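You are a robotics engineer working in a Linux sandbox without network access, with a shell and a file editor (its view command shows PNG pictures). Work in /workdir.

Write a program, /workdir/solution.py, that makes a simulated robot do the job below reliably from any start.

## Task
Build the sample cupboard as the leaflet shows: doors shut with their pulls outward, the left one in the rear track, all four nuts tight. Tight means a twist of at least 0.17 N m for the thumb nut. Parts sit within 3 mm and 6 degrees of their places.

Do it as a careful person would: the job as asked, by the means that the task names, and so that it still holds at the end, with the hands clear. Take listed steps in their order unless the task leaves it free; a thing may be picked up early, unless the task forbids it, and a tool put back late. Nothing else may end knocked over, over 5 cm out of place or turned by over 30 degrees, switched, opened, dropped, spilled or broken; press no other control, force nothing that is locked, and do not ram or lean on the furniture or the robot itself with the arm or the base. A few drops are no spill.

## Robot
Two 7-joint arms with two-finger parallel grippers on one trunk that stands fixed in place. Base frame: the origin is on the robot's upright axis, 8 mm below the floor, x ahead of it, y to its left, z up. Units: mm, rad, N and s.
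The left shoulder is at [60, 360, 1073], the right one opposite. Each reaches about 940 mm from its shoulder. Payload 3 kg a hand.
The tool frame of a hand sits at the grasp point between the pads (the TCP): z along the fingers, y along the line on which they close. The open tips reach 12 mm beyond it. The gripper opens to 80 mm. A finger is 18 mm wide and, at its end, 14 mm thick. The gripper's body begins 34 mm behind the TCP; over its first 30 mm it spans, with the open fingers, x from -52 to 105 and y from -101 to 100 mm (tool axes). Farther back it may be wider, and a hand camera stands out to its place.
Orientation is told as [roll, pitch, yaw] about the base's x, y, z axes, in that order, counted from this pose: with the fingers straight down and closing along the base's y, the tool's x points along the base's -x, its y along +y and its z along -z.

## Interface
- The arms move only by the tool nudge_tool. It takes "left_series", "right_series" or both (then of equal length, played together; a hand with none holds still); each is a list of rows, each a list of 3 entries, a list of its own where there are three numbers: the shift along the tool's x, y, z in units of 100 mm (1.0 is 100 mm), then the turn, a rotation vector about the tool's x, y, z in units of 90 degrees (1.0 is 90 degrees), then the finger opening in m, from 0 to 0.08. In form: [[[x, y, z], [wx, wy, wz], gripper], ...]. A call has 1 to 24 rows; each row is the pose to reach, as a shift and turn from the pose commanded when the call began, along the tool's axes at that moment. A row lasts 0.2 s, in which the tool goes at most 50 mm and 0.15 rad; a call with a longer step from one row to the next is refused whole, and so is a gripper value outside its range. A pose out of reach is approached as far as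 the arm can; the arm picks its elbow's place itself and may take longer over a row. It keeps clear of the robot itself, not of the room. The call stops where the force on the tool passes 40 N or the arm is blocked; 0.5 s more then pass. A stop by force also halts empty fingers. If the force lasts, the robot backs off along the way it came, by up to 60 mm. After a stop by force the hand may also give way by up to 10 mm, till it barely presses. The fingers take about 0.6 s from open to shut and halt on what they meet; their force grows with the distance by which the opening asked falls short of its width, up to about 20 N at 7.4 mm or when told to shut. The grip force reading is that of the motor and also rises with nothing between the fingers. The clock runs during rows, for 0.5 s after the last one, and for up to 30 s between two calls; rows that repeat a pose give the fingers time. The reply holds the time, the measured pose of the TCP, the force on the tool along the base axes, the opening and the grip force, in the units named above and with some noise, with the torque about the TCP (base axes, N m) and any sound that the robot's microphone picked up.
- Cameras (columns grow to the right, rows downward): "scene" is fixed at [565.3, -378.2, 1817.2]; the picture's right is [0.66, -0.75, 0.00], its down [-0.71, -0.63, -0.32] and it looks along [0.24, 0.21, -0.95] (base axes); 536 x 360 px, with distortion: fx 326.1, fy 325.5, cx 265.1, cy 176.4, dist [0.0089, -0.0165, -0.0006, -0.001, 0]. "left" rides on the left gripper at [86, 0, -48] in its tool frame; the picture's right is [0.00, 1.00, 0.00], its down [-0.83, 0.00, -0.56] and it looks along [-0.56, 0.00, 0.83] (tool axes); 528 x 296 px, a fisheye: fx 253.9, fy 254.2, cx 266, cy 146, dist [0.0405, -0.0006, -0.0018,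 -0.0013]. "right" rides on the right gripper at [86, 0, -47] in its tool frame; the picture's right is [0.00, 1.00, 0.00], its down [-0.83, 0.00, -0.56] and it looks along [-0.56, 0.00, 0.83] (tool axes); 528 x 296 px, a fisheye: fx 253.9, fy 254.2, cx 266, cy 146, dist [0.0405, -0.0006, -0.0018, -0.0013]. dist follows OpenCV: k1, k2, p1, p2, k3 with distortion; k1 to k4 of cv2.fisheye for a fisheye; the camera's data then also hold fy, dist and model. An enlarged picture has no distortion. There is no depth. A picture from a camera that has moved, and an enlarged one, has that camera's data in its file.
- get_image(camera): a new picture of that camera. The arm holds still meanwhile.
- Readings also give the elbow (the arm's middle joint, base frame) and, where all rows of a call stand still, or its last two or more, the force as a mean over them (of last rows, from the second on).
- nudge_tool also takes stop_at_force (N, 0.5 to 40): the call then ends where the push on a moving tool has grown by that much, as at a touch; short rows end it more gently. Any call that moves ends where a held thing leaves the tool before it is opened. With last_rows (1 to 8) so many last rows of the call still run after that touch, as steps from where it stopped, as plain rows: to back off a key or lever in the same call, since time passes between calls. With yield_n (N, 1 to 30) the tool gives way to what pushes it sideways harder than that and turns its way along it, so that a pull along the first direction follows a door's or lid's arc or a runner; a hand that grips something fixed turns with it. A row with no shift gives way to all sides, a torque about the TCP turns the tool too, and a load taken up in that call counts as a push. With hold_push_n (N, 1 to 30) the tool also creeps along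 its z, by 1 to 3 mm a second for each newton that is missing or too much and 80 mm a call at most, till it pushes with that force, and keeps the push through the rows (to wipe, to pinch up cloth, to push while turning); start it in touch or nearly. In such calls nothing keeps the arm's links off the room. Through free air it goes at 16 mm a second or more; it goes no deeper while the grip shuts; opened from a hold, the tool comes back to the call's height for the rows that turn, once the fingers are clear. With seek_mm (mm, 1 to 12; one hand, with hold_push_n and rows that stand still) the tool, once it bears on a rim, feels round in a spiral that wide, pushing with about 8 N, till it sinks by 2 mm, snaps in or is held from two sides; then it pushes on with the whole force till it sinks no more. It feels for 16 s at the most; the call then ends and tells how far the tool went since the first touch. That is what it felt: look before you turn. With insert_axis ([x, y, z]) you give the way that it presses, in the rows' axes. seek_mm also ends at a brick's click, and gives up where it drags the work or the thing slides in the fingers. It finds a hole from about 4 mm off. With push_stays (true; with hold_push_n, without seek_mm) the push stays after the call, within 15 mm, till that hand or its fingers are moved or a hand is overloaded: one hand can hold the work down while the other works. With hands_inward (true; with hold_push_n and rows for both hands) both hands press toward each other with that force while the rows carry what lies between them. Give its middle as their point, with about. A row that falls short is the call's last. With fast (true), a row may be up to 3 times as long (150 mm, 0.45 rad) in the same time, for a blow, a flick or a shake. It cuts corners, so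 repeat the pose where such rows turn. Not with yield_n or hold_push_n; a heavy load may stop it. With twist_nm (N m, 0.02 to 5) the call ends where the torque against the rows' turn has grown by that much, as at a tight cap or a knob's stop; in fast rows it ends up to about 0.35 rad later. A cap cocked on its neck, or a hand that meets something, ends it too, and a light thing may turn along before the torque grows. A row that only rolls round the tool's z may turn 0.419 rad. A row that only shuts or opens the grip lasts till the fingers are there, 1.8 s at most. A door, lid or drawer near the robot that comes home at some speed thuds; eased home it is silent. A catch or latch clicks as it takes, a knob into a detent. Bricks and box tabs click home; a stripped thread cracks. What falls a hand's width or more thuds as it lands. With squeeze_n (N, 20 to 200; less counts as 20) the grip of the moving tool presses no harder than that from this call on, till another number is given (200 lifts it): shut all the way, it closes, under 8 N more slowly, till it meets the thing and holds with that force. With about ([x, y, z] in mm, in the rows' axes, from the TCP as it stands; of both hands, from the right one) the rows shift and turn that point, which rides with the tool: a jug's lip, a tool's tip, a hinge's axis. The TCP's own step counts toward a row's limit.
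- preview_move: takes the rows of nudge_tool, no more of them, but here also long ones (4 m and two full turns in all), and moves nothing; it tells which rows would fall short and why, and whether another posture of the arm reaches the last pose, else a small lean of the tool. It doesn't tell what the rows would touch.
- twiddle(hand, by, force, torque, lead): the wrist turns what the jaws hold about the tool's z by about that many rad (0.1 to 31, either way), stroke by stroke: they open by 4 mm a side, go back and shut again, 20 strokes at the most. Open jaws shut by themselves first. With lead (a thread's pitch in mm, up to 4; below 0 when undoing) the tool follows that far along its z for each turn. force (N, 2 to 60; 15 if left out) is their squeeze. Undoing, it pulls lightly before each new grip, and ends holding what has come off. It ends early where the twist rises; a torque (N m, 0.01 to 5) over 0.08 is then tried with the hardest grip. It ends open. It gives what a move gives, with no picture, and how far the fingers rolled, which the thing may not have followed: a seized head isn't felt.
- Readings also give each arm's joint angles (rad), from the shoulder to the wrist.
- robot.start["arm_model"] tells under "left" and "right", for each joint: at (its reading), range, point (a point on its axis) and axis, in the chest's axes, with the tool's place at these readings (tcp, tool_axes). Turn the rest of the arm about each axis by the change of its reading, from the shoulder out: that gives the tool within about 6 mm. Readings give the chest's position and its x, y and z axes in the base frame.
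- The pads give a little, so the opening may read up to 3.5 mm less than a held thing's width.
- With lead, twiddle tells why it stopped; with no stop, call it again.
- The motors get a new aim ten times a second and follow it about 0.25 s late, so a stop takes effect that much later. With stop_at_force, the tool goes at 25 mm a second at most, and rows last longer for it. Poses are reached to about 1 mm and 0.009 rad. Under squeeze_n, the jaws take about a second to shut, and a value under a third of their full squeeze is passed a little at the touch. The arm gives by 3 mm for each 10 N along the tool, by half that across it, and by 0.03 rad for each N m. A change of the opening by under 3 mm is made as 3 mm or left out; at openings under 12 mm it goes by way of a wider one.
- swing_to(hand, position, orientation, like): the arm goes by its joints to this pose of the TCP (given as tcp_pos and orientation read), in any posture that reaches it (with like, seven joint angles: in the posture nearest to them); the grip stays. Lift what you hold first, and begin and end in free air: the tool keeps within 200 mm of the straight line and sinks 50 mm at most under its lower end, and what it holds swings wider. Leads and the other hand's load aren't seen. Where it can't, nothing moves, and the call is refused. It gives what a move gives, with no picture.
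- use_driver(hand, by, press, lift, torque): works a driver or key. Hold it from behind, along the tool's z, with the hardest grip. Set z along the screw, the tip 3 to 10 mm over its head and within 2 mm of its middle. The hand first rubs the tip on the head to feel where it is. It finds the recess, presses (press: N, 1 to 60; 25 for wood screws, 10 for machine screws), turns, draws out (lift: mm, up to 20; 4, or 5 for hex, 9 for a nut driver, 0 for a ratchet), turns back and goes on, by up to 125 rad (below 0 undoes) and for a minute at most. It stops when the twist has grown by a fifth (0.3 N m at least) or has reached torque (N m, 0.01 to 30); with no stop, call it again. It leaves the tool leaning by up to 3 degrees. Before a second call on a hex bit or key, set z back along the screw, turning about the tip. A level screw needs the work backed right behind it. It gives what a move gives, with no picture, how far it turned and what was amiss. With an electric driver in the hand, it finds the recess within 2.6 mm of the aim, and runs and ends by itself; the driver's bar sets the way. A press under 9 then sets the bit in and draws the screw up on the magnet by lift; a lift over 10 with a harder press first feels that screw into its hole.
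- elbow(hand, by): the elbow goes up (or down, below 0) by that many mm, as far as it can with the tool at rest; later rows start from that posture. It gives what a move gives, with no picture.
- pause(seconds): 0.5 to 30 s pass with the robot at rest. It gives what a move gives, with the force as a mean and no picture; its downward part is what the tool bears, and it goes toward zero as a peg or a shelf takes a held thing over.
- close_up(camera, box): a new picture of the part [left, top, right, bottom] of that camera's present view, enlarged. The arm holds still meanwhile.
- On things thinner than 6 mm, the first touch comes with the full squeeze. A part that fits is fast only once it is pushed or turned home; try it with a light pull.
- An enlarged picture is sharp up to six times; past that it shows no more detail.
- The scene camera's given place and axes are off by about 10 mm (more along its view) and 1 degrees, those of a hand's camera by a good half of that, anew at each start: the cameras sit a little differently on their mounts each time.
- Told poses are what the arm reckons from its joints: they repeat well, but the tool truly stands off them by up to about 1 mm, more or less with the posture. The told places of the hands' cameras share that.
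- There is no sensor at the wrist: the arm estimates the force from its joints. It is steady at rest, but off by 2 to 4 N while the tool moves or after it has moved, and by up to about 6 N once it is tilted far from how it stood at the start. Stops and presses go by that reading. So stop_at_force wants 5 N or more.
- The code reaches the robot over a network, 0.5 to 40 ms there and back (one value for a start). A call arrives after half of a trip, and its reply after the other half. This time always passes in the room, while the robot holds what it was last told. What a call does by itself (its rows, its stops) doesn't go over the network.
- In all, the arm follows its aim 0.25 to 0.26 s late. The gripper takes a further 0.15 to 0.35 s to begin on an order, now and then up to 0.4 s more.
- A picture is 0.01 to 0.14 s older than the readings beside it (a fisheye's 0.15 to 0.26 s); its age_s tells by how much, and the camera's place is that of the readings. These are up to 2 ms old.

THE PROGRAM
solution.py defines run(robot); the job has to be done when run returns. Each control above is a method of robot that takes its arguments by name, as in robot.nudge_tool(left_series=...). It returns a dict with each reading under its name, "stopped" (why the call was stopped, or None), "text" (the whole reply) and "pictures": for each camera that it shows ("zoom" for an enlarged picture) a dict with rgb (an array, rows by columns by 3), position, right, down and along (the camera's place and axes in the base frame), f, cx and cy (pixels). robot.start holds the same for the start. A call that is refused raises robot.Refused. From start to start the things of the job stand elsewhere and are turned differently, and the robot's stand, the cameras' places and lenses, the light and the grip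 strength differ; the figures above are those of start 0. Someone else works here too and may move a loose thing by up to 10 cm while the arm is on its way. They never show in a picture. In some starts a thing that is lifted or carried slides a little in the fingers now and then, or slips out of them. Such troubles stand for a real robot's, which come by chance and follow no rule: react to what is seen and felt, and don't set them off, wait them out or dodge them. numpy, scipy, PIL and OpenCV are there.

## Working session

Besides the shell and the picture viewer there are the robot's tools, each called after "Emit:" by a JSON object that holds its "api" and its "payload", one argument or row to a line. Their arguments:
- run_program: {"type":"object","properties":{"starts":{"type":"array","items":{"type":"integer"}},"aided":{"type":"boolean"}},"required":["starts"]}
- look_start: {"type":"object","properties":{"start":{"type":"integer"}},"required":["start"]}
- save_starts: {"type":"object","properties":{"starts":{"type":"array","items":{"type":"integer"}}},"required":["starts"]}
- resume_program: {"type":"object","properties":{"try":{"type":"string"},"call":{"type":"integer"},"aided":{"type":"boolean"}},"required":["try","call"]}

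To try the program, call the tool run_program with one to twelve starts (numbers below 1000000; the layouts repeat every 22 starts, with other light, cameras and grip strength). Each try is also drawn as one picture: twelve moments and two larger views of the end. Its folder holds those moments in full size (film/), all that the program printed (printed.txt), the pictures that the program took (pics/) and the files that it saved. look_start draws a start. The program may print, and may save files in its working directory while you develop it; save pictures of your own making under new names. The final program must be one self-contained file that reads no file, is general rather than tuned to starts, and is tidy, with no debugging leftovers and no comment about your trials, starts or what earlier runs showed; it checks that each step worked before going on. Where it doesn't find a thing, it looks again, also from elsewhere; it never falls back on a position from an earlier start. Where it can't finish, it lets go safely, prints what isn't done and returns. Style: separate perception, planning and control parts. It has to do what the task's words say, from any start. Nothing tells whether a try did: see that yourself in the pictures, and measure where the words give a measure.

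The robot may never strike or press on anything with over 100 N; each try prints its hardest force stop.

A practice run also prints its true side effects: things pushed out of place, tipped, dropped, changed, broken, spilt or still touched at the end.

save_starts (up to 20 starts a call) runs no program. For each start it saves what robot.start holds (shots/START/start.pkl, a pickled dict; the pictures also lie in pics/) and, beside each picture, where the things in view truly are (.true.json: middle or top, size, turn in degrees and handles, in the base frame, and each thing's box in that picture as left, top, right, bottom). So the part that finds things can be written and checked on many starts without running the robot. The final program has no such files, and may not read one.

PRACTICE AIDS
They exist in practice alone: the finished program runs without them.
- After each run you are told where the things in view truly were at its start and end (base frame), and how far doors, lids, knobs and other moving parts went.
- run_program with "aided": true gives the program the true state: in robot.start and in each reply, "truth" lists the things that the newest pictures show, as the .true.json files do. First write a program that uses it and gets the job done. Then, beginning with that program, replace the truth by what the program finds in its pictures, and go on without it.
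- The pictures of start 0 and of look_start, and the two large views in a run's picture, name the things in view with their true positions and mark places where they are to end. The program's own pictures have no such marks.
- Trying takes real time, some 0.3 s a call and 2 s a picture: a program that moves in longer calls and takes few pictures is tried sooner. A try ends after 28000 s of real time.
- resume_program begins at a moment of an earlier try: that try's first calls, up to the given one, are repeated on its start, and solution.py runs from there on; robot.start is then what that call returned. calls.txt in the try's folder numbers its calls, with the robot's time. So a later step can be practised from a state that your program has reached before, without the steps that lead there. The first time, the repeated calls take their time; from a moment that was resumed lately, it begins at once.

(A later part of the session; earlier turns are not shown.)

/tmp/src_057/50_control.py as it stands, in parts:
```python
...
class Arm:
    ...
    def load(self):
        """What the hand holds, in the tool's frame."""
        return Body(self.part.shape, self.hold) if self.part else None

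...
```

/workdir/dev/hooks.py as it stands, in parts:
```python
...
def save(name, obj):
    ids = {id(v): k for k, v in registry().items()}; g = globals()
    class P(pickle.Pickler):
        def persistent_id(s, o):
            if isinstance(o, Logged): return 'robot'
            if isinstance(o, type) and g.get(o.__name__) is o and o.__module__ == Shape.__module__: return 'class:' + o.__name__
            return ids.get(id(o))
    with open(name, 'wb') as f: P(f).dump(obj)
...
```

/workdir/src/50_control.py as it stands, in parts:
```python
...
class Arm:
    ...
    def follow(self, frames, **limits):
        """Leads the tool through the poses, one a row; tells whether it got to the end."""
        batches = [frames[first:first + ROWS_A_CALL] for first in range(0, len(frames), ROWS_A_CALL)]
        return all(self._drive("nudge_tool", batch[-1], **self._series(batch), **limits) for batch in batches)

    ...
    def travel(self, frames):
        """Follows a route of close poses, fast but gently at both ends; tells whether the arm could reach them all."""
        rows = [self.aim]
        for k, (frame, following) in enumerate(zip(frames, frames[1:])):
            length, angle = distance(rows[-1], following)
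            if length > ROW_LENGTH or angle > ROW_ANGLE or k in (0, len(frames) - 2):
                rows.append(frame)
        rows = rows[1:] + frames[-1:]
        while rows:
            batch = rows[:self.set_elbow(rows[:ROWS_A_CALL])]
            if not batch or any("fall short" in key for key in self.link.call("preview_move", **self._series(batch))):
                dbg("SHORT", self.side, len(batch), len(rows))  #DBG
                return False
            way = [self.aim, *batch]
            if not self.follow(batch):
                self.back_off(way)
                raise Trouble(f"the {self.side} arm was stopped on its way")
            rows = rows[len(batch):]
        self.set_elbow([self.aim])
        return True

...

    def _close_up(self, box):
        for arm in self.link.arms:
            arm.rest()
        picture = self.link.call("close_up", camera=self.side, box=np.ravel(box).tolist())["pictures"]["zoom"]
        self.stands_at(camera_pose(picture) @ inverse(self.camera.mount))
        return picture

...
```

```bash
cd /workdir; cat src/40_plan.py
```

```text
# ======================================================================
# Planning: reach and free ways
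# ======================================================================

FULL_STRETCH = 715.0    # shoulder to wrist, a little short of the straight arm
TRAVEL_GAP = 10.0       # kept to the things on the way
WALL_GAP = 170.0        # planned between the elbow's middle and the wall
ELBOW_PLAY = 120.0      # how far the elbow may stray from its planned place on the way
ARM_GAP = 25.0          # kept between the arms
STROKE_STEP = 0.14
DETOURS = ((450, 200, -20), (400, 50, 40), (480, 320, -60), (330, 150, 80))    # ahead of, inside and above the shoulder


def hand_bodies(tool, gap):
    return [Body(shape, tool) for shape in (fingers(round(gap)), PALM, CAMERA)]


class Posture:
    """How an arm stands to hold its tool at a pose: elbow up, but leaning away from a near wall."""

    def __init__(self, arm, tool):
        self.arm, self.tool = arm, tool
        upper, lower = np.hypot(UPPER_ARM_LENGTH, ELBOW_OFFSET), np.hypot(FOREARM_LENGTH, ELBOW_OFFSET)
        axis = tool[:3, 2]
        flange = tool[:3, 3] - WRIST_TO_TCP * axis
        self.forearm = unit(flange - arm.shoulder)
        for _ in range(3):
            self.outward = unit(self.forearm - (self.forearm @ axis) * axis)
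            self.wrist = flange - WRIST_OFFSET * self.outward
            self.stretch = np.linalg.norm(self.wrist - arm.shoulder)
            ahead = (self.wrist - arm.shoulder) / self.stretch
            above = unit(UP - ahead[2] * ahead)
            to_elbow = min(upper, (upper ** 2 - lower ** 2 + self.stretch ** 2) / (2 * self.stretch))
            rise = np.sqrt(max(0.0, upper ** 2 - to_elbow ** 2))
            aside = np.cross(above, ahead)
            lack = WALL_GAP - arm.wall_gap(arm.shoulder + to_elbow * ahead + rise * above)
            swivel = np.clip(lack / max(1.0, rise * aside @ arm.wall[:3, 1]), 0, 0.7)
            above = np.cos(swivel) * above - np.sin(swivel) * aside
            dip = np.arctan2(rise, self.stretch - to_elbow) + np.arctan(ELBOW_OFFSET / FOREARM_LENGTH)
            self.forearm = np.cos(dip) * ahead - np.sin(dip) * above
        climb = np.arctan2(rise, to_elbow) + np.arctan(ELBOW_OFFSET / UPPER_ARM_LENGTH)
        self.upper_arm = np.cos(climb) * ahead + np.sin(climb) * above
        self.elbow = arm.shoulder + to_elbow * ahead + rise * above
        self.bend = np.arctan2(self.forearm @ self.outward, self.forearm @ axis)
        self.roll = wrap(np.arctan2(self.outward @ tool[:3, 1], -self.outward @ tool[:3, 0]) - np.mean(arm.roll_range))
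        self.spare_roll = np.ptp(arm.roll_range) / 2 - abs(self.roll)
        # Below zero, the posture comes too near the shoulder, the wall or the end of a joint.
        self.spare = min((self.stretch - 265) / 100, (self.stretch * ahead[0] - 110) / 100,
                         (FULL_STRETCH - self.stretch) / 30, self.bend - 0.25, self.spare_roll - 0.2,
                         (arm.wall_gap(self.elbow) - WALL_GAP + 20) / 100)
        self.effort = ((max(0.0, self.stretch - 670) / 40) ** 2
                       + max(0.0, 0.7 - self.spare_roll) + max(0.0, 0.6 - self.bend))

    def bodies(self, gap):
        """The hand first, the upper arm last."""
        forearm = along(self.wrist, self.forearm, self.arm.sign * np.cross(self.tool[:3, 2], self.outward))
        upper_arm = along(self.arm.shoulder, self.upper_arm, unit(np.cross(self.upper_arm, UP)))
        return hand_bodies(self.tool, gap) + [Body(WRIST, forearm @ pose(turn=(np.pi / 2, 0, 0))),
                                              Body(FOREARM, forearm), Body(UPPER_ARM, upper_arm)]


class ElbowCourse:
    """How an arm's elbow will fare along some rows."""

    def __init__(self, arm, rows):
        self.arm, self.rows, self.planned = arm, rows, [Posture(arm, row).elbow for row in rows]
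        now = arm.chain.forward(arm.joints)[1]
        self.play = max(ELBOW_PLAY, np.linalg.norm(now - Posture(arm, arm.aim).elbow) + 20)
        self.least = min(ELBOW_SIZE, arm.wall_gap(now) - 1)

    def _allows(self, joints, elbow):
        return self.arm.wall_gap(elbow) >= self.least and self.arm.chain.allows(joints)

    def from_posture(self, joints):
        """What it costs to begin with these joint angles, and for how many rows the elbow then keeps near its plan."""
        for count, (row, wanted) in enumerate(zip(self.rows, self.planned)):
            joints, elbow = self.arm.chain.reach(joints, row)
            stray = np.linalg.norm(elbow - wanted)
            if stray > self.play or not self._allows(joints, elbow):
                return 1000 * (len(self.rows) - count) + stray, count
        return stray + max(0.0, WALL_GAP - self.arm.wall_gap(elbow)), len(self.rows)

    def best_swivel(self):
        """The joint angles to swivel through before the rows; none unless that is worth while."""
        options = [(self.from_posture(self.arm.joints)[0] - 45, [])]
        for sign in SIGNS if options[0][0] > 10 else ():
            swivel = []
            for joints, elbow in self.arm.chain.swivels(self.arm.joints, sign):
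                if not self._allows(joints, elbow):
                    break
                swivel = [*swivel, joints]
                options.append((self.from_posture(joints)[0] + 3 * len(swivel), swivel))
        return min(options, key=lambda option: option[0])[1]


class Space:
    """Where an arm can go with its fingers so far open and a load, given in the tool's frame."""

    def __init__(self, arm, obstacles, gap, load=None, other_arm=(), arm_gap=ARM_GAP):
        self.arm, self.gap, self.load, self.arm_gap = arm, gap, load, arm_gap
        self.obstacles = Solids(obstacles)
        self.other_arm = Solids(other_arm) if other_arm else None
        self.spare = 0.0

    def _bodies(self, posture):
        loads = [Body(self.load.shape, raised(posture.tool, -sag) @ self.load.pose) for sag in (0, SAG) if self.load]
        return loads + posture.bodies(self.gap)

    def _keeps_off(self, bodies, margin):
        return Solids(bodies[:-1]).clearance(self.obstacles, margin) >= margin

    def admitting(self, tool):
        """Widens the limits, if need be, so that the arm may leave this pose."""
        posture = Posture(self.arm, tool)
        self.spare = min(0.0, posture.spare - 0.05)
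        if self.other_arm:
            self.arm_gap = min(self.arm_gap, Solids(self._bodies(posture)).clearance(self.other_arm, 99) - 8)
        return self

    def strain(self, tool, margin=TRAVEL_GAP):
        """The posture's effort; infinite where it is out of reach or comes nearer to a thing than margin."""
        posture = Posture(self.arm, tool)
        if posture.spare < self.spare:
            return np.inf
        bodies = self._bodies(posture)
        if not self._keeps_off(bodies, margin):
            return np.inf
        if self.other_arm and Solids(bodies).clearance(self.other_arm, self.arm_gap) < self.arm_gap:
            return np.inf
        return posture.effort

    def clear_above(self, tool, least=0.0):
        """The lowest pose, straight above tool by least or more, from which the arm can travel, upwards too."""
        for height in least + np.arange(0.0, 240.0, 12.0):
            higher = (self._bodies(Posture(self.arm, raised(tool, height + rise))) for rise in (15, 35, 60))
            if (self.strain(raised(tool, height), TRAVEL_GAP + 1) < np.inf
                    and all(self._keeps_off(bodies, TRAVEL_GAP + 1) for bodies in higher)):
                return raised(tool, height)
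        return None

    def way_out(self, tool, least):
        """The stops from tool to where the arm can travel, if any: straight up and, if need be, a little aside."""
        for reach, bearing in [(0, 0), *itertools.product((6, 15), even_turns(8))]:
            above = self.clear_above(at(reach * np.cos(bearing), reach * np.sin(bearing)) @ tool, least)
            if above is not None:
                return [raised(tool, (above - tool)[2, 3]), above] if reach else [above]
        return []

    def can_leave(self, tool, margin):
        """Whether the arm can rise from a pose to where it travels, no nearer to a thing than margin."""
        above = self.clear_above(tool)
        return above is not None and all(self.strain(frame, margin) < np.inf
                                         for frame in between(tool, above, 20, 1)[:-1])

    def _leg(self, start, end):
        """Close poses on the straight way, turning the way round that the wrist allows; None if blocked."""
        if max(distance(start, end)) < 1e-6:
            return []
        if self.strain(end) == np.inf:
            return None
        leg = between(start, end, 22, 0.07)
        rolls = [Posture(self.arm, frame).roll for frame in [start, *leg[::6], end]]
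        extra = 2 * np.pi * np.round((np.unwrap(rolls)[-1] - rolls[-1]) / (2 * np.pi))
        if extra:
            leg = [spun(stepped(start, step_between(start, end) * share), extra * share)
                   for share in np.linspace(0, 1, 81)[1:]]
        free = all(self.strain(frame) < np.inf for first in (3, 1, 2, 0) for frame in leg[first::4])
        return leg if free else None

    def _stops(self, start, end):
        """Stops for ways up, across and down, the shortest ways first."""
        def over(frame, height, pull):
            inward = unit((self.arm.shoulder - frame[:3, 3])[:2]) * pull
            near = Posture(self.arm, frame).stretch < 600
            return at(*(0 * inward if near else inward), height - frame[2, 3]) @ frame

        low, high = sorted((start[2, 3], end[2, 3]))
        for rise, pull in sorted(itertools.product((0, 45, 90, 140, 200), (0, 30, 70)), key=sum):
            up, down = over(start, high + rise, pull), over(end, high + rise, pull)
            for turning_place in ([], [placed(up, down[:3, 3])], [placed(down, up[:3, 3])]):
                yield [up, *turning_place, down]
        for rise, pull in itertools.product((0, 70, 140, 210), (0, 50)):
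            up, down = (over(frame, max(frame[2, 3], low + rise), pull) for frame in (start, end))
            for spot in DETOURS:
                hub = self.arm.before_shoulder(*spot)[:3, 3]
                yield [up, placed(up, hub), placed(down, hub), down]

    def stroke(self, tool, angle):
        """Close poses on a free turn about the tool's axis, by angle if there is room, in the sense that tightens."""
        def free(sign):
            turned = (tool @ at(yaw=sign * STROKE_STEP * k) for k in range(1, 40))
            return list(itertools.takewhile(lambda frame: self.strain(frame, 1.0) < np.inf, turned))

        frames, count = [*free(-1)[::-1], tool, *free(1)], round(angle / STROKE_STEP) + 1
        first = max(0, len(frames) - count) // 2
        return frames[first:first + count]

    def route(self, start, end):
        """A free way as a list of close poses; None if there is none."""
        known = {}
        for stops in self._stops(start, end) if self.strain(end) < np.inf else ():
            frames = []
            for here, there in zip([start, *stops], [*stops, end]):
                key = here.tobytes() + there.tobytes()
                if key not in known:
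                    known[key] = self._leg(here, there)
                if known[key] is None:
                    break
                frames += known[key]
            else:
                return frames
        return None


# ======================================================================
# Planning: grasps
# ======================================================================

TILTS = (0.0, 0.15, -0.15, 0.3, -0.3, 0.45, -0.45, 0.6, -0.6)
STEEP_TILTS = (*TILTS, 0.8, -0.8, 1.0, -1.0, 1.2, -1.2)
LEANS = tuple(sorted(np.linspace(-0.44, 0.44, 23), key=abs))
LOOKOUT = 55.0          # how far over a grasp the hand takes its last look
WIPE = 12.0             # how far a pad wipes along a door to shut it


@dataclass
class Handling:
    """How a kind of part is taken.

    spots are where the pads' middle may go and levels how high, best first; at a pinch
    the pads go anywhere within leeway of the middle. yaws tell how the hand may be turned there.
    tilts are about the line on which the fingers close and stay in the grasp. leans are across
    it: they only add reach, and the part takes them on as it comes free after lift mm.
    socket is how deep it comes set in a slot or on a peg.
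    """
    thickness: float
    opening: float
    spots: list
    levels: tuple
    lift: float
    yaws: tuple = (0.0, np.pi)
    tilts: tuple = TILTS
    leans: tuple = (0.0,)
    socket: float = 0.0
    leeway: float = 0.0


def panel_handling(shape, offsets, depths=(26, 18, 8)):
    return Handling(8, 34, [(x, 0) for x in offsets], shape.height - np.array(depths), 34,
                    leans=LEANS, socket=21, leeway=shape.high[0] - 12)


HANDLING = {
    BASE: Handling(14, 36, [(0, 0)], (FLOOR + 14.5,), 0, (np.pi / 2, -np.pi / 2), TILTS[:3]),
    POST: Handling(26, 40, [(0, 0)], POST_HEIGHT - np.array([16, 8, 32]), 45, even_turns(4), STEEP_TILTS, socket=25),
    BACK: panel_handling(BACK, (0, 30, -30)),
    SIDE: panel_handling(SIDE, (0, 15, -15)),
    DIVIDER: panel_handling(DIVIDER, (10, -10, 20, -20, 28, -28)),
    DOOR: panel_handling(DOOR, (0, 20, -20), (19, 14, 8)),      # any deeper, and the fingers would meet the shelf
    SHELF: Handling(5, 24, [(x, 36.5 * s) for x in (0, 20, -20, 45, -45, 70, -70) for s in SIGNS], (18, 22), 40,
                    tilts=TILTS[:3], leans=LEANS, leeway=90),
    TOP: Handling(14, 44, [(0, 0)], (35, 39), 30, leeway=24),
    NUT: Handling(24, 42, [(0, 0)], (9.5, 11.5, 13.5), 30, even_turns(32)),
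}
# How a fallen nut is tipped: the hand's turn on it, and its tilt as it takes the nut and as it leaves it.
TIPPINGS = ((0, 0.8, -0.4), (np.pi, -0.4, 0.8))


@dataclass
class Transfer:
    """How an arm takes a part to a goal.

    grasp and pick are the tool's poses on the part, as held and as taken: with a lean, or so
    many mm aside. A part that isn't set down level is left at the pose poise over its place.
    """
    arm: object
    grasp: np.ndarray
    cost: float
    part: Body = None
    pick: np.ndarray = None
    goal: np.ndarray = None
    lean: float = 0.0
    aside: float = 0.0
    poise: np.ndarray = field(default_factory=at)

    def approach(self, length):
        """The tool's pose so far short of the pick, on the steepest way on which the fingers straddle the part."""
        pick = self.part.pose @ self.pick
        closing = (pick @ pose(turn=(-self.lean, 0, 0)))[:3, 1]
        return at(*length * unit(UP - closing[2] * closing)) @ pick

    @property
    def outcome(self):
        """The part as it will have settled."""
        return Body(self.part.shape, self.goal @ inverse(self.poise) @ rest_of(self.poise))


def tool_on(spot, level, yaw, tilt):
    """The tool's pose with the pads' middle at that spot and level."""
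    return at(*spot, level, yaw) @ pose(turn=(0, tilt, 0)) @ FINGERS_DOWN @ at(z=-PAD_MIDDLE)
< truncated lines 301-414 >
...the laden arm has a free way, or None."""
        for transfer in cheapest_first(transfers)[:12]:
            laden = Space(transfer.arm, without(self.obstacles, transfer.part), self.handling.thickness,
                          Body(self.shape, inverse(transfer.grasp)))
            ends = [laden.clear_above(transfer.approach(0), self.handling.lift),
                    laden.clear_above(transfer.goal @ transfer.grasp, hover)]
            if all(end is not None for end in ends) and laden.route(*ends) is not None:
                return transfer
        return None


def seatings(site, seat, base):
    """The transfers that can end in a seat on a base at that pose, with no part chosen yet."""
    place = raised(base @ seat.pose, seat.drop)
    found = cheapest_first(site.putting(site.all_transfers(seat.shape is NUT), place, seat.hover - seat.drop))
    return list({(transfer.arm, id(transfer.grasp)): transfer for transfer in found[::-1]}.values())[::-1]


def plan_fittings(arms, seats, parts, base, obstacles):
    """For each seat on a base at that pose, the easiest transfer of one of the parts, or None."""
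    site = Site(arms, seats[0].shape, obstacles)
    sources = {part: Site(arms, part.shape, without(obstacles, part)) for part in parts if not is_fallen(part)}
    plans = {}
    for seat in seats:
        ends = seatings(site, seat, base)
        transfers = [transfer for part in sources for transfer in sources[part].taking(ends, part)]
        plans[seat] = site.first_with_route(transfers, seat.hover - seat.drop)
    return plans


def plan_dragging(arms, scene, workplace):
    """The easiest way to draw the base to the workplace, by the top if that is on; or None."""
    part = scene.fitted.get(TOP_SEAT, scene.base)
    place = workplace @ inverse(scene.base.pose) @ part.pose
    site = Site(arms, part.shape, without(scene.obstacles, *scene.cupboard))
    return next(iter(cheapest_first(site.putting(site.taking(site.all_transfers(), part), place, 0))), None)


def wipes(seat, press):
    """The tool's stops, seen from the base, for each way to wipe a door shut.

    The open jaws straddle the top's edge, at an angle at which the lower pad, not the
    fingertip, meets the door. It leans the door on the rail behind and drags it outwards.
    """
    outwards, depth = np.sign(seat.pose[0, 3]), seat.give + press
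    stops = [(0, -22, 8), (0, -5, 0), (0, depth, 0), (WIPE, depth, 0), (WIPE, -5, 0), (WIPE, -22, 8)]
    for (tilt, level), x, yaw in itertools.product(((0.55, 118), (0.6, 119)), (75, 85, 65, 95), even_turns(2)):
        touch = (pose((outwards * x, seat.pose[1, 3] + DOOR.low[1], level), (tilt, 0, 0))
                 @ at(0, WIDE_OPEN / 2, FINGER_TIP, yaw) @ FINGERS_DOWN)
        yield [at(outwards * aside, inwards, up) @ touch for aside, inwards, up in stops]


def plan_wiping(arms, scene, seat, base, press=0.0, most=np.inf):
    """The arm that wipes a door shut with the least strain, under most, on a base at that pose; and its stops."""
    cupboard = [Body(body.shape, base @ inverse(scene.base.pose) @ body.pose)
                for body in without(scene.cupboard, scene.fitted[seat])]
    spaces = [Space(arm, cupboard + without(scene.obstacles, *scene.cupboard), WIDE_OPEN) for arm in arms]
    best = None
    for space, (rank, wipe) in itertools.product(spaces, enumerate(wipes(seat, press))):
        stops = [base @ stop for stop in wipe]
        strain = max(space.strain(stop, 1.5) for stop in stops) + 0.01 * rank
        if strain < most and space.can_leave(stops[0], 1.5) and space.can_leave(stops[-1], 1.5):
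            best, most = (space.arm, stops), strain
    return best


# ======================================================================
# Planning: where to look from
# ======================================================================

STANDS = ((150, 190), (210, 190), (270, 210), (330, 240), (410, 270))    # a camera's distance and height


@dataclass(eq=False)
class Station:
    """A tool pose for looking at something from a bearing."""
    tool: np.ndarray
    bearing: float
    worth: float

    def worth_beside(self, others):
        """What it adds to the best match among other stations."""
        return self.worth * max(other.worth * (0.02 + abs(np.sin(self.bearing - other.bearing))) for other in others)


def plan_stations(space, probes, blockers, stands):
    """For each bearing, the best tool pose from which the camera sees some of each set of points."""
    camera, points = space.arm.camera, np.concatenate(probes)
    splits = np.cumsum([len(probe) for probe in probes])[:-1]
    middle = np.mean([(probe.min(0) + probe.max(0)) / 2 for probe in probes], axis=0)
    stations = []
    for bearing in even_turns(24):
        options = []
        for (reach, height), swivel, pitch in itertools.product(stands, (0, 0.45, -0.45), (0.3, 0)):
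            tool = (at(*middle, yaw=bearing) @ at(-reach, 0, height, swivel) @ pose(turn=(0, -pitch, 0))
                    @ FINGERS_DOWN @ at(*-camera.mount[:3, 3]))
            if len(options) < 5 and space.strain(tool, 2 * TRAVEL_GAP) < 1:
                shares = [seen.mean() for seen in np.split(camera.would_see(tool, points, blockers), splits)]
                options.append(Station(tool, bearing, np.prod(shares) ** (1 / len(shares)) / np.hypot(reach, height)))
        stations += sorted((option for option in options if option.worth > 0), key=lambda option: option.worth)[-1:]
    return stations


def probes_on(*bodies):
    """Some points on the bodies' edges."""
    points = np.concatenate([apply(body.pose, body.shape.edges_from(np.array([1e3, 0, 1e3]))[0]) for body in bodies])
    return points[np.random.default_rng(0).permutation(len(points))[:80]]


# ======================================================================
# Planning: room to work in
# ======================================================================

EASY_REACH = 740.0
EDGE_GAP = 8.0          # kept to the table's front edge
OVERHANG = 30.0         # how far the cupboard may stand over it at a pinch
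NUT_ROOM = 35.0         # what a tilted hand needs between a nut and the cupboard
CREEP = 6.0             # how far the cupboard may shift while it is worked on
RACK_PLAY = 40.0        # how far the rack may be drawn nearer to reach its last panel
LYING_POST = pose((-POST_HEIGHT / 2, 0, POST.high[0]), (0, np.pi / 2, 0))


def obstacles_at(seat, base, scene):
    """What will stand on the table, with the base at that pose, when it is the seat's turn."""
    done = [other for step in itertools.takewhile(lambda step: seat not in step, STEPS) for other in step]
    return ([Body(BASE, base), *scene.fixtures, *scene.room] + [Body(other.shape, base @ other.pose) for other in done]
            + [part for part in scene.loose if all(part.shape is not other.shape for other in done)])


def overreach(arms, points):
    reach = np.array([np.linalg.norm((points - arm.shoulder)[:, :2], axis=1) for arm in arms])
    return ((reach - EASY_REACH).clip(0) / 60) ** 2


def swept(body, frame):
    return [Body(body.shape, between_frame) for between_frame in between(body.pose, frame, 25, 0.1)]


def is_in_the_way(nut, base, workplace):
    return clearance([nut], [Body(BASE, workplace)]) < NUT_ROOM or clearance([nut], swept(base, workplace)) < 6


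def can_wait(arms, part, seats, workplace, scene):
    """Whether the part can go to one of the seats in its turn, even if the cupboard has crept towards it by then."""
    base = at(*CREEP * unit((part.middle - workplace[:3, 3])[:2])) @ workplace
    obstacles = obstacles_at(seats[0], base, scene)
    return scene.is_on_table(part) and any(plan_fittings(arms, seats, [part], base, obstacles).values())


def plan_workplace(arms, scene, movable):
    """Where to draw the base so that both arms reach it and the shelf; the movable nuts may make way."""
    base = scene.base
    others = without(scene.obstacles, *scene.cupboard, *movable, scene.room[0])
    gaps = [min(NUT_ROOM, clearance([base], [other]) - 0.5) for other in others]

    shelf, = scene.spare(SHELF)
    room = 120 + 50 * np.sqrt(overreach(arms, shelf.middle[None] - (50, 0, 0)).min())

    def cost(frame):
        there = [Body(BASE, frame)]
        length, angle = distance(base.pose, frame)
        return (overreach(arms, apply(frame, np.c_[ROD_PLACES, np.zeros(4)])).sum()
                + ((room - clearance(there, [shelf], room)) / 25) ** 2
                + ((80 - clearance(there, without(scene.spare(NUT), *movable), 80)) / 20) ** 2
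                + 0.3 * sum(clearance(there, [nut]) < NUT_ROOM for nut in movable) + 0.002 * length + angle)

    frames = []
    for aside, yaw in itertools.product(range(-100, 101, 20), (0, -0.07, 0.07, -0.15, 0.15)):
        frame = spun(at(*aside * scene.corner[:3, 1]) @ base.pose, yaw)
        spare = scene.edge_gap(Body(BASE, frame)) - EDGE_GAP
        frames += [at(*-ahead * scene.corner[:3, 0]) @ frame for ahead in np.linspace(min(0, spare), spare, 8)]
    for frame in sorted(frames, key=cost):
        if (all(clearance([Body(BASE, frame)], [other]) >= gap for other, gap in zip(others, gaps))
                and clearance(swept(base, frame), others) >= min(6.0, *gaps) and plan_dragging(arms, scene, frame)):
            return frame
    return base.pose


def nearby_workplaces(scene, merit=lambda frame: 0):
    """Poses to which the cupboard can be drawn, the nearest and those of most merit first."""
    base, others = scene.base, without(scene.obstacles, *scene.cupboard, scene.room[0])
    frames = [base.pose @ at(*shift) for shift in itertools.product(range(-120, 121, 10), repeat=2)]
    for frame in sorted(frames, key=lambda frame: distance(base.pose, frame)[0] / 4 - merit(frame)):
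        if (scene.edge_gap(Body(BASE, frame)) > -OVERHANG
                and clearance(swept(base, frame), others) >= clearance([base], others, 6) - 0.01):
            yield frame


def plan_retreat(arms, scene, nut, seat):
    """A way to draw the cupboard clear of a nut at its foot, with the nut's seat still in reach; or None."""
    def room(frame):
        return clearance([Body(BASE, frame)], [nut], 1.5 * NUT_ROOM)

    for frame in nearby_workplaces(scene, room):
        if (room(frame) > room(scene.base.pose) + 8
                and seatings(Site(arms, NUT, obstacles_at(seat, frame, scene)), seat, frame)):
            return plan_dragging(arms, scene, frame)
    return None


def plan_door_access(arms, scene, seat):
    """A way to draw the cupboard to where a door can be wiped shut with ease; or None."""
    for frame in nearby_workplaces(scene):
        if plan_wiping(arms, scene, seat, frame, most=0.6):
            return plan_dragging(arms, scene, frame)
    return None


def free_sockets(scene, part):
    """Where a panel may be left in the rack, or the top on its bearer: (pose, crampedness)."""
    carrier, = (body for body in scene.fixtures if body.shape is (BEARER if part.shape is TOP else RACK))
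    offsets = np.linspace(*span(2 * RACK.high[0] - part.shape.high[0]), 7)
    slots = [at(x, y, RACK_FLOOR) for y in RACK_SLOTS for x in offsets]
    for socket in [at(z=BEARER.height)] if part.shape is TOP else slots:
        gap = clearance([Body(part.shape, carrier.pose @ socket)], without(scene.things, part, carrier))
        if gap > 4:
            yield carrier.pose @ socket, 4 / gap


def free_spots(scene, part, workplace):
    """Where a part may be left clear of all things, and of the base's way to the workplace: (pose, crampedness)."""
    if TOP_SEAT in scene.fitted:
        for spot in (scene.fitted[TOP_SEAT].pose @ at(100 * s, 0, 11) for s in SIGNS):
            if clearance([Body(part.shape, spot)], scene.loose) > 20:
                yield spot, 0.0
    others = without(scene.obstacles, part, *scene.cupboard, scene.room[0])
    racks = [Body(RACK, rack.pose @ at(y=-RACK_PLAY)) for rack in others if rack.shape is RACK]
    neighbours = [(Solids([Body(BASE, workplace)]), 55, 130), (Solids(others + swept(scene.base, workplace)), 12, 35),
                  (Solids(racks), -RACK_PLAY / 4, 30), (Solids(scene.room[1:]), 40, 110)]    # least and wished gap
    aside = apply(inverse(scene.corner), scene.extent)[:, 1]
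    brink, safe = (32 if is_fallen(part) else 0, 100) if part.shape is NUT else (-8, 25)    # gaps to the table's edge
    rest = LYING_POST if part.shape is POST and tilt_of(part.pose) > 0.8 else at()
    for ahead, y, yaw in itertools.product(range(24, 420, 12), np.arange(aside.min() - 30, aside.max() + 30, 20),
                                           [0] if part.shape is NUT else (0, 0.25, -0.25, np.pi / 2)):
        there = Body(part.shape, at(*apply(scene.corner, (ahead, y, 0)), yaw=yaw_of(workplace) + yaw) @ rest)
        solids, wants = Solids([there]), [max(0.0, safe - scene.edge_gap(there)) / (safe - brink)]
        for neighbour, least, wish in neighbours:
            if max(wants) < 1:
                wants.append((wish - solids.clearance(neighbour, wish)) / (wish - least))
        if max(wants) < 1:
            yield there.pose, np.square(wants).sum()


def plan_parking(arms, part, seats, workplace, scene):
    """A transfer to a free spot from where the part can go to one of the seats in its turn, or None."""
    def leads_on(transfer):
        return not is_fallen(transfer.outcome) or any(now.taking(tippings(arms, transfer.outcome), transfer.outcome))

    def beginnings():
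        yield now.taking(tippings(arms, part) if is_fallen(part) else now.all_transfers(), part)
        yield itertools.islice(now.taking(cheapest_first(extractions(arms, part)), part, 1.0), 150)

    def spots_for(starts):
        rated = []
        for spot, cramped in choice if starts and ends else ():
            beyond = overreach({start.arm for start in starts}, spot[None, :3, 3]).min()
            if beyond < 4:
                rated.append((cramped + beyond + distance(part.pose, spot)[0] / 1000, spot))
        return [spot for _, spot in sorted(rated, key=lambda rating: rating[0])]

    now = Site(arms, part.shape, without(scene.obstacles, part))
    later = Site(arms, part.shape, without(obstacles_at(seats[0], workplace, scene), part))
    ends = cheapest_first(end for seat in seats for end in seatings(later, seat, workplace))
    choice = list(free_sockets(scene, part) if part.shape in (TOP, *PANELS) else free_spots(scene, part, workplace))
    for starts in map(cheapest_first, beginnings()):
        for dearest, spot in itertools.product((1.0, np.inf), spots_for(starts)):
            if any(end.cost < dearest for end in later.taking(ends, Body(part.shape, spot))):
                transfers = itertools.islice(filter(leads_on, now.putting(starts, spot, LOOKOUT)), 60)
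                transfer = now.first_with_route([t for t in transfers if t.cost < starts[0].cost + dearest], LOOKOUT)
                if transfer:
                    return transfer
    return None
```

```bash
cd /workdir; cat > solution.py <<'E'
import pickle, numpy as np
from PIL import Image
def run(robot):
    s = robot.start
    print(s["text"][:1800])
    pickle.dump(s, open("s.pkl", "wb"))
    for cam in ("scene", "right", "left"):
        Image.fromarray(np.uint8(robot.get_image(camera=cam)["pictures"][cam]["rgb"])).save(f"my_{cam}.png")
E
cd runs/058_start271/pics; python3 /workdir/mont.py /tmp/m.png 4 0.5 1207_zoom.png 1211_zoom.png 1214_zoom.png 1224_zoom.png 1225_zoom.png 1229_zoom.png 1230_zoom.png ../film/11_1775s.png; cd /workdir; cat src/56_fitter.py; awk '$2>1000 && $2<1130 {printf "%s %s %s | ",$1,$2,$4} END{print ""}' runs/058_start287/calls.txt | sed 's/nudge_tool/n/g;s/preview_move/pv/g;s/close_up/C/g'
```

```text
# ======================================================================
# Handling the parts
# ======================================================================

TOUCH = 6.0             # the push that counts as a touch
DRAG = 12.0             # the push that a part may need to slide
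SEARCH_RADII = (0.8, 1.4, 2.0)      # how far round its aim a part feels for its seat, attempt by attempt
TWISTS = (0.3, 0.3, 0.21)           # asked of a nut for each THREAD of turning; the last is for fingers that slip on it
PITCH = 1.0
NUT_GRIP = 16.0         # the TCP's height over the top at which the pads hold a nut all the way down
STROKE = 1.5 * np.pi    # how far the hand turns at a time; the next grip, being crosswise, centres the nut


class Fitter:
    """Takes parts up, sets them down and puts them into their seats."""

    def __init__(self, scout):
        self.scout, self.mover, self.link, self.scene = scout, scout.mover, scout.link, scout.scene

    def grasp(self, transfer):
        arm, part, handling = transfer.arm, transfer.part, HANDLING[transfer.part.shape]
        dbg("take", part.shape.name, arm.side, round(transfer.cost, 2), ps(transfer.pick @ FINGERS_DOWN), round((transfer.grasp @ at(z=PAD_MIDDLE))[2, 3] - handling.levels[0]))  #DBG
        arm.opening = handling.opening
        arm.errand = pick, put = [transfer.approach(0), transfer.goal @ transfer.grasp]
        self.mover.go_over(arm, transfer.approach(LOOKOUT), 0, [pick, raised(put, 150)])
        self.scout.measure(part, arm.look(part.corners))
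        if not (arm.move(transfer.approach(45), 15) and arm.move(transfer.approach(0), 5, stop_at_force=DRAG)):
            raise Trouble(f"the fingers met something over the {part.shape.name}")
        arm.set_fingers(0)
        dbg("  gripped", arm.gap, arm.force)  #DBG
        if not (NUT.height if is_fallen(part) else handling.thickness) - 4 < arm.gap < handling.thickness + 5:
            arm.awkward.append(pick)
            raise Missing(part, "isn't between the fingers")
        arm.part, arm.hold = part, inverse(transfer.grasp)
        arm.origin = min((part.pose @ flip for flip in flips_of(part.shape)),
                         key=lambda frame: distance(frame, arm.aim @ arm.hold)[1])

    def straighten(self, arm, lean):
        """Takes the lean out of a hand that holds a far panel, which draws the rack a little nearer."""
        angle = -np.clip(lean, *span(2 * RACK_PLAY / WRIST_TO_TCP))
        if abs(angle) > 0.01:
            goal = arm.aim @ at(z=-WRIST_TO_TCP) @ pose(turn=(angle, 0, 0)) @ at(z=WRIST_TO_TCP)
            goal = raised(goal, (arm.aim - goal)[2, 3])
            self.scene.note(arm.part, placed(arm.part.pose, (goal @ arm.hold)[:3, 3]))
            arm.origin = arm.part.pose
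            arm.move(goal, 4, stop_at_force=2 * DRAG)

    def take(self, transfer):
        arm, lift = transfer.arm, HANDLING[transfer.part.shape].lift
        self.grasp(transfer)
        if self.scene.group_of(transfer.part)[0].shape is RACK:
            self.straighten(arm, transfer.lean)
        if not arm.move(raised(arm.aim, lift), 5, stop_at_force=2 * DRAG):
            raise Trouble(f"the {arm.part.shape.name} doesn't come free")
        dbg("  lifted", arm.gap, arm.force)  #DBG
        self.mover.rise(arm)

    def let_go(self, arm, part, place):
        """Leaves the part at that pose."""
        arm.errand, arm.part, part.pose = [], None, place
        arm.set_fingers(HANDLING[part.shape].thickness + 14)
        self.mover.rise(arm, 30)

    def set_down(self, arm, place):
        """Sets the held part on the table, or back into its slot or on its peg."""
        socket = HANDLING[arm.part.shape].socket
        self.mover.go_over(arm, place @ inverse(arm.hold), socket + SAG)
        if socket:
            self.enter(arm, place, socket, SEARCH_RADII[1])
        self.sink(arm, place, pushes=[DRAG])
        arm.move(placed(arm.aim, arm.tool[:3, 3] + UP))
        self.let_go(arm, arm.part, place)

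    def shift(self, transfer):
        """Takes a part to another spot, where it settles."""
        self.take(transfer)
        self.set_down(transfer.arm, transfer.goal)
        transfer.part.pose = transfer.outcome.pose

    def free(self, arm):
        """Gets a hand empty and clear of all things, from wherever it is."""
        if not arm.part:
            arm.set_fingers(arm.opening or min(WIDE_OPEN, arm.gap + 14))
        self.mover.rise(arm)
        if arm.part:
            self.set_down(arm, arm.origin)

    def draw_base(self, transfer):
        """Slides the base over the table with whatever stands on it; by the top, it is lifted so as not to tip."""
        arm, part, base = transfer.arm, transfer.part, self.scene.base
        self.grasp(transfer)
        arm.part, goal = None, transfer.goal @ transfer.grasp
        stops = [arm.aim, raised(goal, 1)] if part is base else [arm.aim, raised(arm.aim, 5), raised(goal, 5), goal]
        way = [frame for leg in zip(stops, stops[1:]) for frame in between(*leg, 5, 0.02)]
        arrived = arm.follow(way, stop_at_force=2 * DRAG)
        there = arm.tool @ arm.hold @ inverse(part.pose) @ base.pose
        self.scene.note(base, at(*there[:2, 3], self.scene.table, yaw_of(there)))
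        self.let_go(arm, part, part.pose)
        if not arrived:
            raise Trouble("the base was held up on its way")

    def present(self, transfer, seat):
        """Brings the held part over its seat and measures it there; gives the pose in which it goes down."""
        def nearest():
            place = self.scene.place_of(seat) @ at(seat.slide)
            if not seat.shape.symmetry:
                return place @ at(yaw=yaw_of(inverse(place) @ arm.part.pose))
            return min((place @ at(yaw=yaw) for yaw in even_turns(seat.shape.symmetry)),
                       key=lambda turned: distance(turned, arm.part.pose)[1])

        arm = transfer.arm
        self.mover.go(arm, *[raised(transfer.goal, seat.hover + extra) @ inverse(arm.hold) for extra in (4, 16)])
        self.scout.sight(arm, seat, [raised(nearest(), height) @ inverse(arm.hold) for height in (0, seat.hover / 2)])
        return nearest()

    def align(self, arm, goal):
        """Brings the held part's foot to a pose, as near as the arm's steps allow; tells whether the way was free."""
        if not arm.move(goal @ inverse(arm.hold), 5, stop_at_force=DRAG):
            return False
        for _ in range(3):
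            lag = (arm.exact_tool() - arm.aim)[:2, 3]
            miss = (goal - arm.part.pose)[:2, 3]
            dbg("  align", miss, lag)  #DBG
            if np.linalg.norm(miss) < 0.55:
                break
            arm.move(at(*(miss + lag.clip(-0.2, 0.2))) @ arm.aim)
        return True

    def enter(self, arm, place, mouth, radius):
        """Feels the part's foot into a close fit that begins mouth mm over its place; tells whether it went in."""
        angles = np.pi / 4 * np.array([0, 4, 2, 6, 1, 5, 3, 7])
        for shift in [(0, 0), *radius * np.c_[np.sin(angles), np.cos(angles)]]:
            if not self.align(arm, raised(place @ at(*shift), mouth + 3)):
                return False
            start = arm.aim
            arm.move(raised(start, -9), 1.0, stop_at_force=TOUCH)
            dbg("  enter", np.round(shift, 1), round((arm.part.pose - place)[2, 3] - mouth, 1), arm.force)  #DBG
            if (arm.part.pose - place)[2, 3] < mouth - 2.5:
                return True
            arm.move(start, 3)
        return False

    def sink(self, arm, place, drop=0.0, pushes=(DRAG, 2 * DRAG)):
        """Lowers the part till it stands, or is drop mm over its place; tells whether it got there."""
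        def height():
            return (arm.part.pose - place)[2, 3] - drop

        for push in pushes:
            arm.move(raised(arm.aim, (0 if drop else 2.5) - height()), 4, stop_at_force=push)
            if not drop:
                arm.move(raised(arm.aim, -4.5), 1.0, stop_at_force=push / 2)
            dbg("  sunk", round(height(), 1), arm.force, arm.moment)  #DBG
            if height() < 2:
                return True
        return False

    def lower(self, arm, seat, place, radius):
        """Takes the held part down into its seat; tells whether it got there."""
        part = arm.part
        if part.shape is POST and not self.enter(arm, place, ROD_TIP - FLOOR, 2 * radius):
            return False
        arm.move(placed(place, np.r_[place[:2, 3], part.pose[2, 3]]) @ inverse(arm.hold), 5)
        if not (self.enter(arm, place, seat.depth, radius) and self.sink(arm, place, seat.drop)):
            return False
        if seat.slide:
            arm.move(raised(arm.aim, 2.5))
            arm.move(at(*(place @ at(-seat.slide) - part.pose)[:2, 3]) @ arm.aim, 1.0, stop_at_force=TOUCH)
        return True

    def insert(self, transfer, seat):
        """Takes a part to its seat. One that slips out over it may well have fallen into place."""
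        arm, part, place = transfer.arm, transfer.part, transfer.goal @ at(seat.slide, 0, -seat.drop)
        self.take(transfer)
        try:
            for radius in SEARCH_RADII:
                place = self.present(transfer, seat)
                if self.lower(arm, seat, place, radius):
                    break
                dbg("TROUBLE lower")  #DBG
                self.mover.rise(arm)
            else:
                raise Trouble(f"the {seat.name} doesn't go in")
        except Slipped:
            if np.linalg.norm((part.pose - place)[:2, 3]) > 15:
                raise
        self.scene.fit(seat, part)
        self.let_go(arm, part, place @ at(-seat.slide))

    def reach_nut(self, arm, nut):
        """Brings the open fingers round a nut on its rod, at the start of a stroke; gives the stroke's poses."""
        arm.opening = HANDLING[NUT].opening
        space = self.mover.space(arm, ())
        grips = [nut.pose @ at(0, 0, NUT_GRIP, yaw) @ FINGERS_DOWN for yaw in even_turns(12)]
        grip = min(grips, key=lambda frame: space.strain(frame, 1.0) + distance(frame, arm.aim)[1])
        stroke = space.stroke(grip, STROKE)
        self.mover.go_over(arm, stroke[0], 30, stroke[::4])
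        if not arm.move(stroke[0], 5, stop_at_force=DRAG):
            raise Trouble("the fingers met something over a nut")
        return stroke[:arm.set_elbow(stroke[1:]) + 1]

    def screw(self, arm, start, room, twist):
        """Turns a nut through one stroke, slowly once it resists; tells whether it then withstood the twist twice."""
        arm.set_fingers(0)
        if abs(arm.gap - HANDLING[NUT].thickness) > 4:
            raise Trouble("a nut isn't between the fingers")
        step, turned, holds = STROKE_STEP, 0.0, 0
        while holds < 2:
            angles = np.arange(turned + step, room, step)
            if arm.follow([start @ at(z=PITCH * angle / (2 * np.pi), yaw=angle) for angle in angles], twist_nm=twist):
                return False
            before, turned = turned, arm.rolled_from(start)
            dbg("  twist", twist, round(turned, 2), nut_truth(arm))  #DBG
            step, holds = STROKE_STEP / 4, holds + 1 if turned - before < 0.08 else 0
        return True

    def tighten(self, arm, nut):
        """Screws a nut down its rod till it is tight."""
        start, *stroke = self.reach_nut(arm, nut)
        room = STROKE_STEP * (len(stroke) + 0.5)
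        for twist in np.repeat(TWISTS, round(0.7 * THREAD / PITCH * 2 * np.pi / max(room, 1.0))):
            if self.screw(arm, start, room, float(twist)):
                return self.let_go(arm, nut, nut.pose)
            arm.wind_back(start, HANDLING[NUT].thickness + 10)
        raise Trouble("a nut doesn't get tight")

    def wipe(self, arm, stops):
        """Leads the open hand gently along a door; it backs off from whatever holds it up."""
        arm.opening = WIDE_OPEN
        self.mover.go_over(arm, stops[0], 0, stops)
        way = [frame for leg in zip(stops, stops[1:]) for frame in between(*leg, 1.5, 0.02)]
        if not (arm.move(stops[0], 10, stop_at_force=DRAG) and arm.follow(way, stop_at_force=2 * DRAG)):
            arm.move(at(*(stops[0] - stops[1])[:3, 3]) @ arm.aim, 3)
        self.mover.rise(arm)
        self.mover.park(arm)


726 1000.3 n | 727 1000.6 pv | 728 1001.9 n | 729 1003.2 pause | 730 1003.2 C | 731 1004.5 pv | 732 1009.0 n | 733 1010.1 swing_to | 734 1011.2 swing_to | 735 1012.3 swing_to | 736 1013.3 swing_to | 737 1013.3 pv | 738 1017.9 n | 739 1017.9 pv | 740 1018.6 n | 741 1019.9 pause | 742 1019.9 C | 743 1035.1 n | 744 1035.8 n | 745 1036.9 n | 746 1037.7 n | 747 1038.1 pv | 748 1042.8 n | 749 1044.1 swing_to | 750 1045.1 swing_to | 751 1046.1 swing_to | 752 1047.1 swing_to | 753 1047.1 pv | 754 1051.7 n | 755 1051.7 pv | 756 1052.4 n | 757 1053.7 pause | 758 1053.7 C | 759 1053.8 pv | 760 1056.9 n | 761 1058.1 pause | 762 1058.2 C | 763 1061.8 swing_to | 764 1062.9 swing_to | 765 1063.0 pv | 766 1067.2 n | 767 1067.6 pv | 768 1071.9 n | 769 1073.2 pause | 770 1073.2 C | 771 1076.5 pv | 772 1079.0 n | 773 1080.3 pause | 774 1080.3 C | 775 1085.9 swing_to | 776 1087.0 swing_to | 777 1088.0 swing_to | 778 1088.1 pv | 779 1092.6 n | 780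 1093.0 pv | 781 1097.5 n | 782 1097.6 pv | 783 1099.7 n | 784 1100.9 pause | 785 1101.0 C | 786 1107.1 swing_to | 787 1108.2 swing_to | 788 1108.3 pv | 789 1112.8 n | 790 1113.9 swing_to | 791 1115.0 swing_to | 792 1115.0 pv | 793 1117.1 n | 794 1117.4 pv | 795 1122.0 n | 796 1122.0 pv | 797 1122.7 n | 798 1124.0 pause | 799 1124.0 C | 
```

View /tmp/m.png

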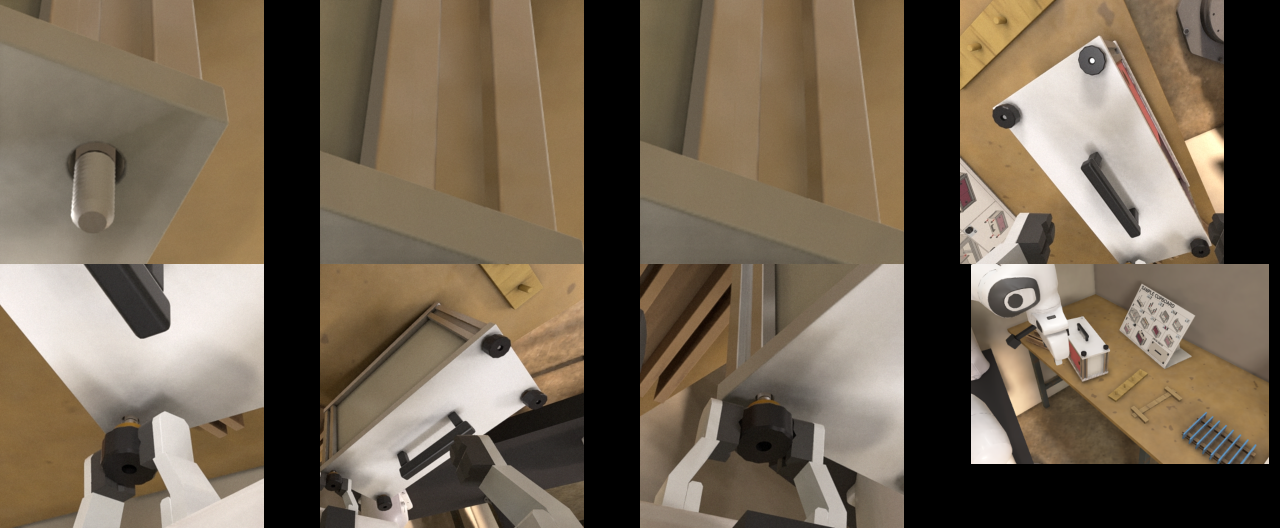

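```bash
cd /workdir/runs/058_start271/pics; ls | grep png | sort -n | tail -14 | tr '\n' ' '; python3 - <<'E'
import json,glob,numpy as np
fs=sorted(glob.glob('*.json'),key=lambda f:int(f.split('_')[0]))[-14:]
for f in fs:
    d=json.load(open(f)); print(f,np.round(d['position'],1),np.round(d['along'],3))
E
F=$(ls | grep png | sort -n | tail -13 | tr '\n' ' '); set -- $F; python3 /workdir/mont.py /tmp/m.png 3 0.75 $1 $3 $5 ${10} ${12} ${13}; grep -n "NUT_SEATS\|THREAD\|ROD_TIP\|^SAG" /workdir/src/1*.py; sed -n 1,60p /workdir/src/16_cupboard.py
```

```text
1183_zoom.png 1187_zoom.png 1200_zoom.png 1201_zoom.png 1205_zoom.png 1206_zoom.png 1207_zoom.png 1211_zoom.png 1214_zoom.png 1224_zoom.png 1225_zoom.png 1229_zoom.png 1230_zoom.png 1231_zoom.png 1183_zoom.json [ 224.  -279.4 1230.6] [ 0.563 -0.005 -0.826]
1187_zoom.json [649.2 378.  856. ] [ 0.326 -0.456 -0.828]
1200_zoom.json [ 472.4 -109.  1102.7] [ 0.146  0.538 -0.83 ]
1201_zoom.json [ 472.4 -109.  1102.7] [ 0.146  0.538 -0.83 ]
1205_zoom.json [ 733.3  -39.1 1102.1] [-0.398  0.397 -0.827]
1206_zoom.json [ 733.3  -39.1 1102.1] [-0.398  0.397 -0.827]
1207_zoom.json [ 498.5  269.8 1003.8] [ 0.331 -0.458 -0.825]
1211_zoom.json [493.5 272.4 970.1] [ 0.341 -0.478 -0.809]
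1214_zoom.json [493.9 271.3 970. ] [ 0.34  -0.478 -0.809]
1224_zoom.json [ 472.7 -110.9 1102. ] [ 0.142  0.541 -0.829]
1225_zoom.json [ 472.7 -110.9 1102. ] [ 0.142  0.541 -0.829]
1229_zoom.json [ 775.2   14.7 1101.5] [-0.488  0.281 -0.826]
1230_zoom.json [ 775.2   14.7 1101.5] [-0.488  0.281 -0.826]
1231_zoom.json [ 496.5  274.5 1003.9] [ 0.339 -0.485 -0.806]
/workdir/src/10_shapes.py:167:ROD_TIP = 169.0
/workdir/src/10_shapes.py:181:    rods=[(x, y, 2.95, FLOOR + 14, ROD_TIP - 1.5) for x, y in ROD_PLACES],
/workdir/src/10_shapes.py:182:    rings=[((x, y, ROD_TIP - 0.3), 2.0, 2) for x, y in ROD_PLACES], symmetry=1)
/workdir/src/16_cupboard.py:5:SAG = 15.0              # how far a part may have slid down in the fingers
/workdir/src/16_cupboard.py:6:THREAD = 6.5            # how far a nut is screwed down its rod
/workdir/src/16_cupboard.py:51:        return ROD_TIP + 12 + SAG - self.pose[2, 3]
/workdir/src/16_cupboard.py:64:TOP_SEAT = Seat("top", TOP, at(0, 0, FLOOR + POST_HEIGHT), ROD_TIP - FLOOR - POST_HEIGHT)
/workdir/src/16_cupboard.py:65:NUT_SEATS = [Seat(f"{name} nut", NUT, at(x, y, ROOF), ROD_TIP - ROOF, drop=THREAD - 0.5)
/workdir/src/16_cupboard.py:68:         DOOR_SEATS[:1], DOOR_SEATS[1:], [TOP_SEAT], NUT_SEATS]
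# ======================================================================
# The cupboard and the workplace
# ======================================================================

SAG = 15.0              # how far a part may have slid down in the fingers
THREAD = 6.5            # how far a nut is screwed down its rod
TOLERANCE = (2.7, 0.1)  # how far a fitted part may be off its place, and turned
AJAR = 1.8              # a door that stands so far open isn't shut


class Trouble(Exception):
    """A step didn't work out."""


class Missing(Trouble):
    """A part isn't where it should be."""

    def __init__(self, part, how="isn't where it was"):
        super().__init__(f"the {part.shape.name} {how}")
        self.part = part


class Slipped(Missing):
    """A part has left the fingers."""


class Stranded(Missing):
    """A part can't be taken from where it is thought to be."""


@dataclass(eq=False)
class Seat:
    """A part's place on the base.

    depth is how far the part goes down in its close fit, and posts are the seats
    of the posts whose slots guide it. It goes down slide mm along its x from its
    place, and is let go drop mm over it. A door leans by give mm when it is pressed.
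    """
    name: str
    shape: Shape
    pose: np.ndarray
    depth: float
    posts: tuple = ()
    slide: float = 0.0
    drop: float = 0.0
    give: float = 0.0

    @property
    def hover(self):
        """The height, a little over the rods, at which the part waits to be measured."""
        return ROD_TIP + 12 + SAG - self.pose[2, 3]


CORNERS = ("rear left", "rear right", "front left", "front right")
POST_SEATS = [Seat(f"{name} post", POST, at(x + 0.3 * np.sign(x), y + 0.3 * np.sign(y), FLOOR), 14, drop=8)
              for name, (x, y) in zip(CORNERS, ROD_PLACES)]
BACK_SEAT = Seat("back panel", BACK, at(0, 55, FLOOR), POST_HEIGHT, tuple(POST_SEATS[:2]))
SIDE_SEATS = [Seat(f"{name} side panel", SIDE, at(135 * s, 0, FLOOR, -s * np.pi / 2), POST_HEIGHT,
                   tuple(POST_SEATS[k::2]), drop=10) for k, (name, s) in enumerate(zip(SIDES, SIGNS))]
DIVIDER_SEAT = Seat("divider", DIVIDER, at(0, -0.8, FLOOR, np.pi / 2), 15)
```

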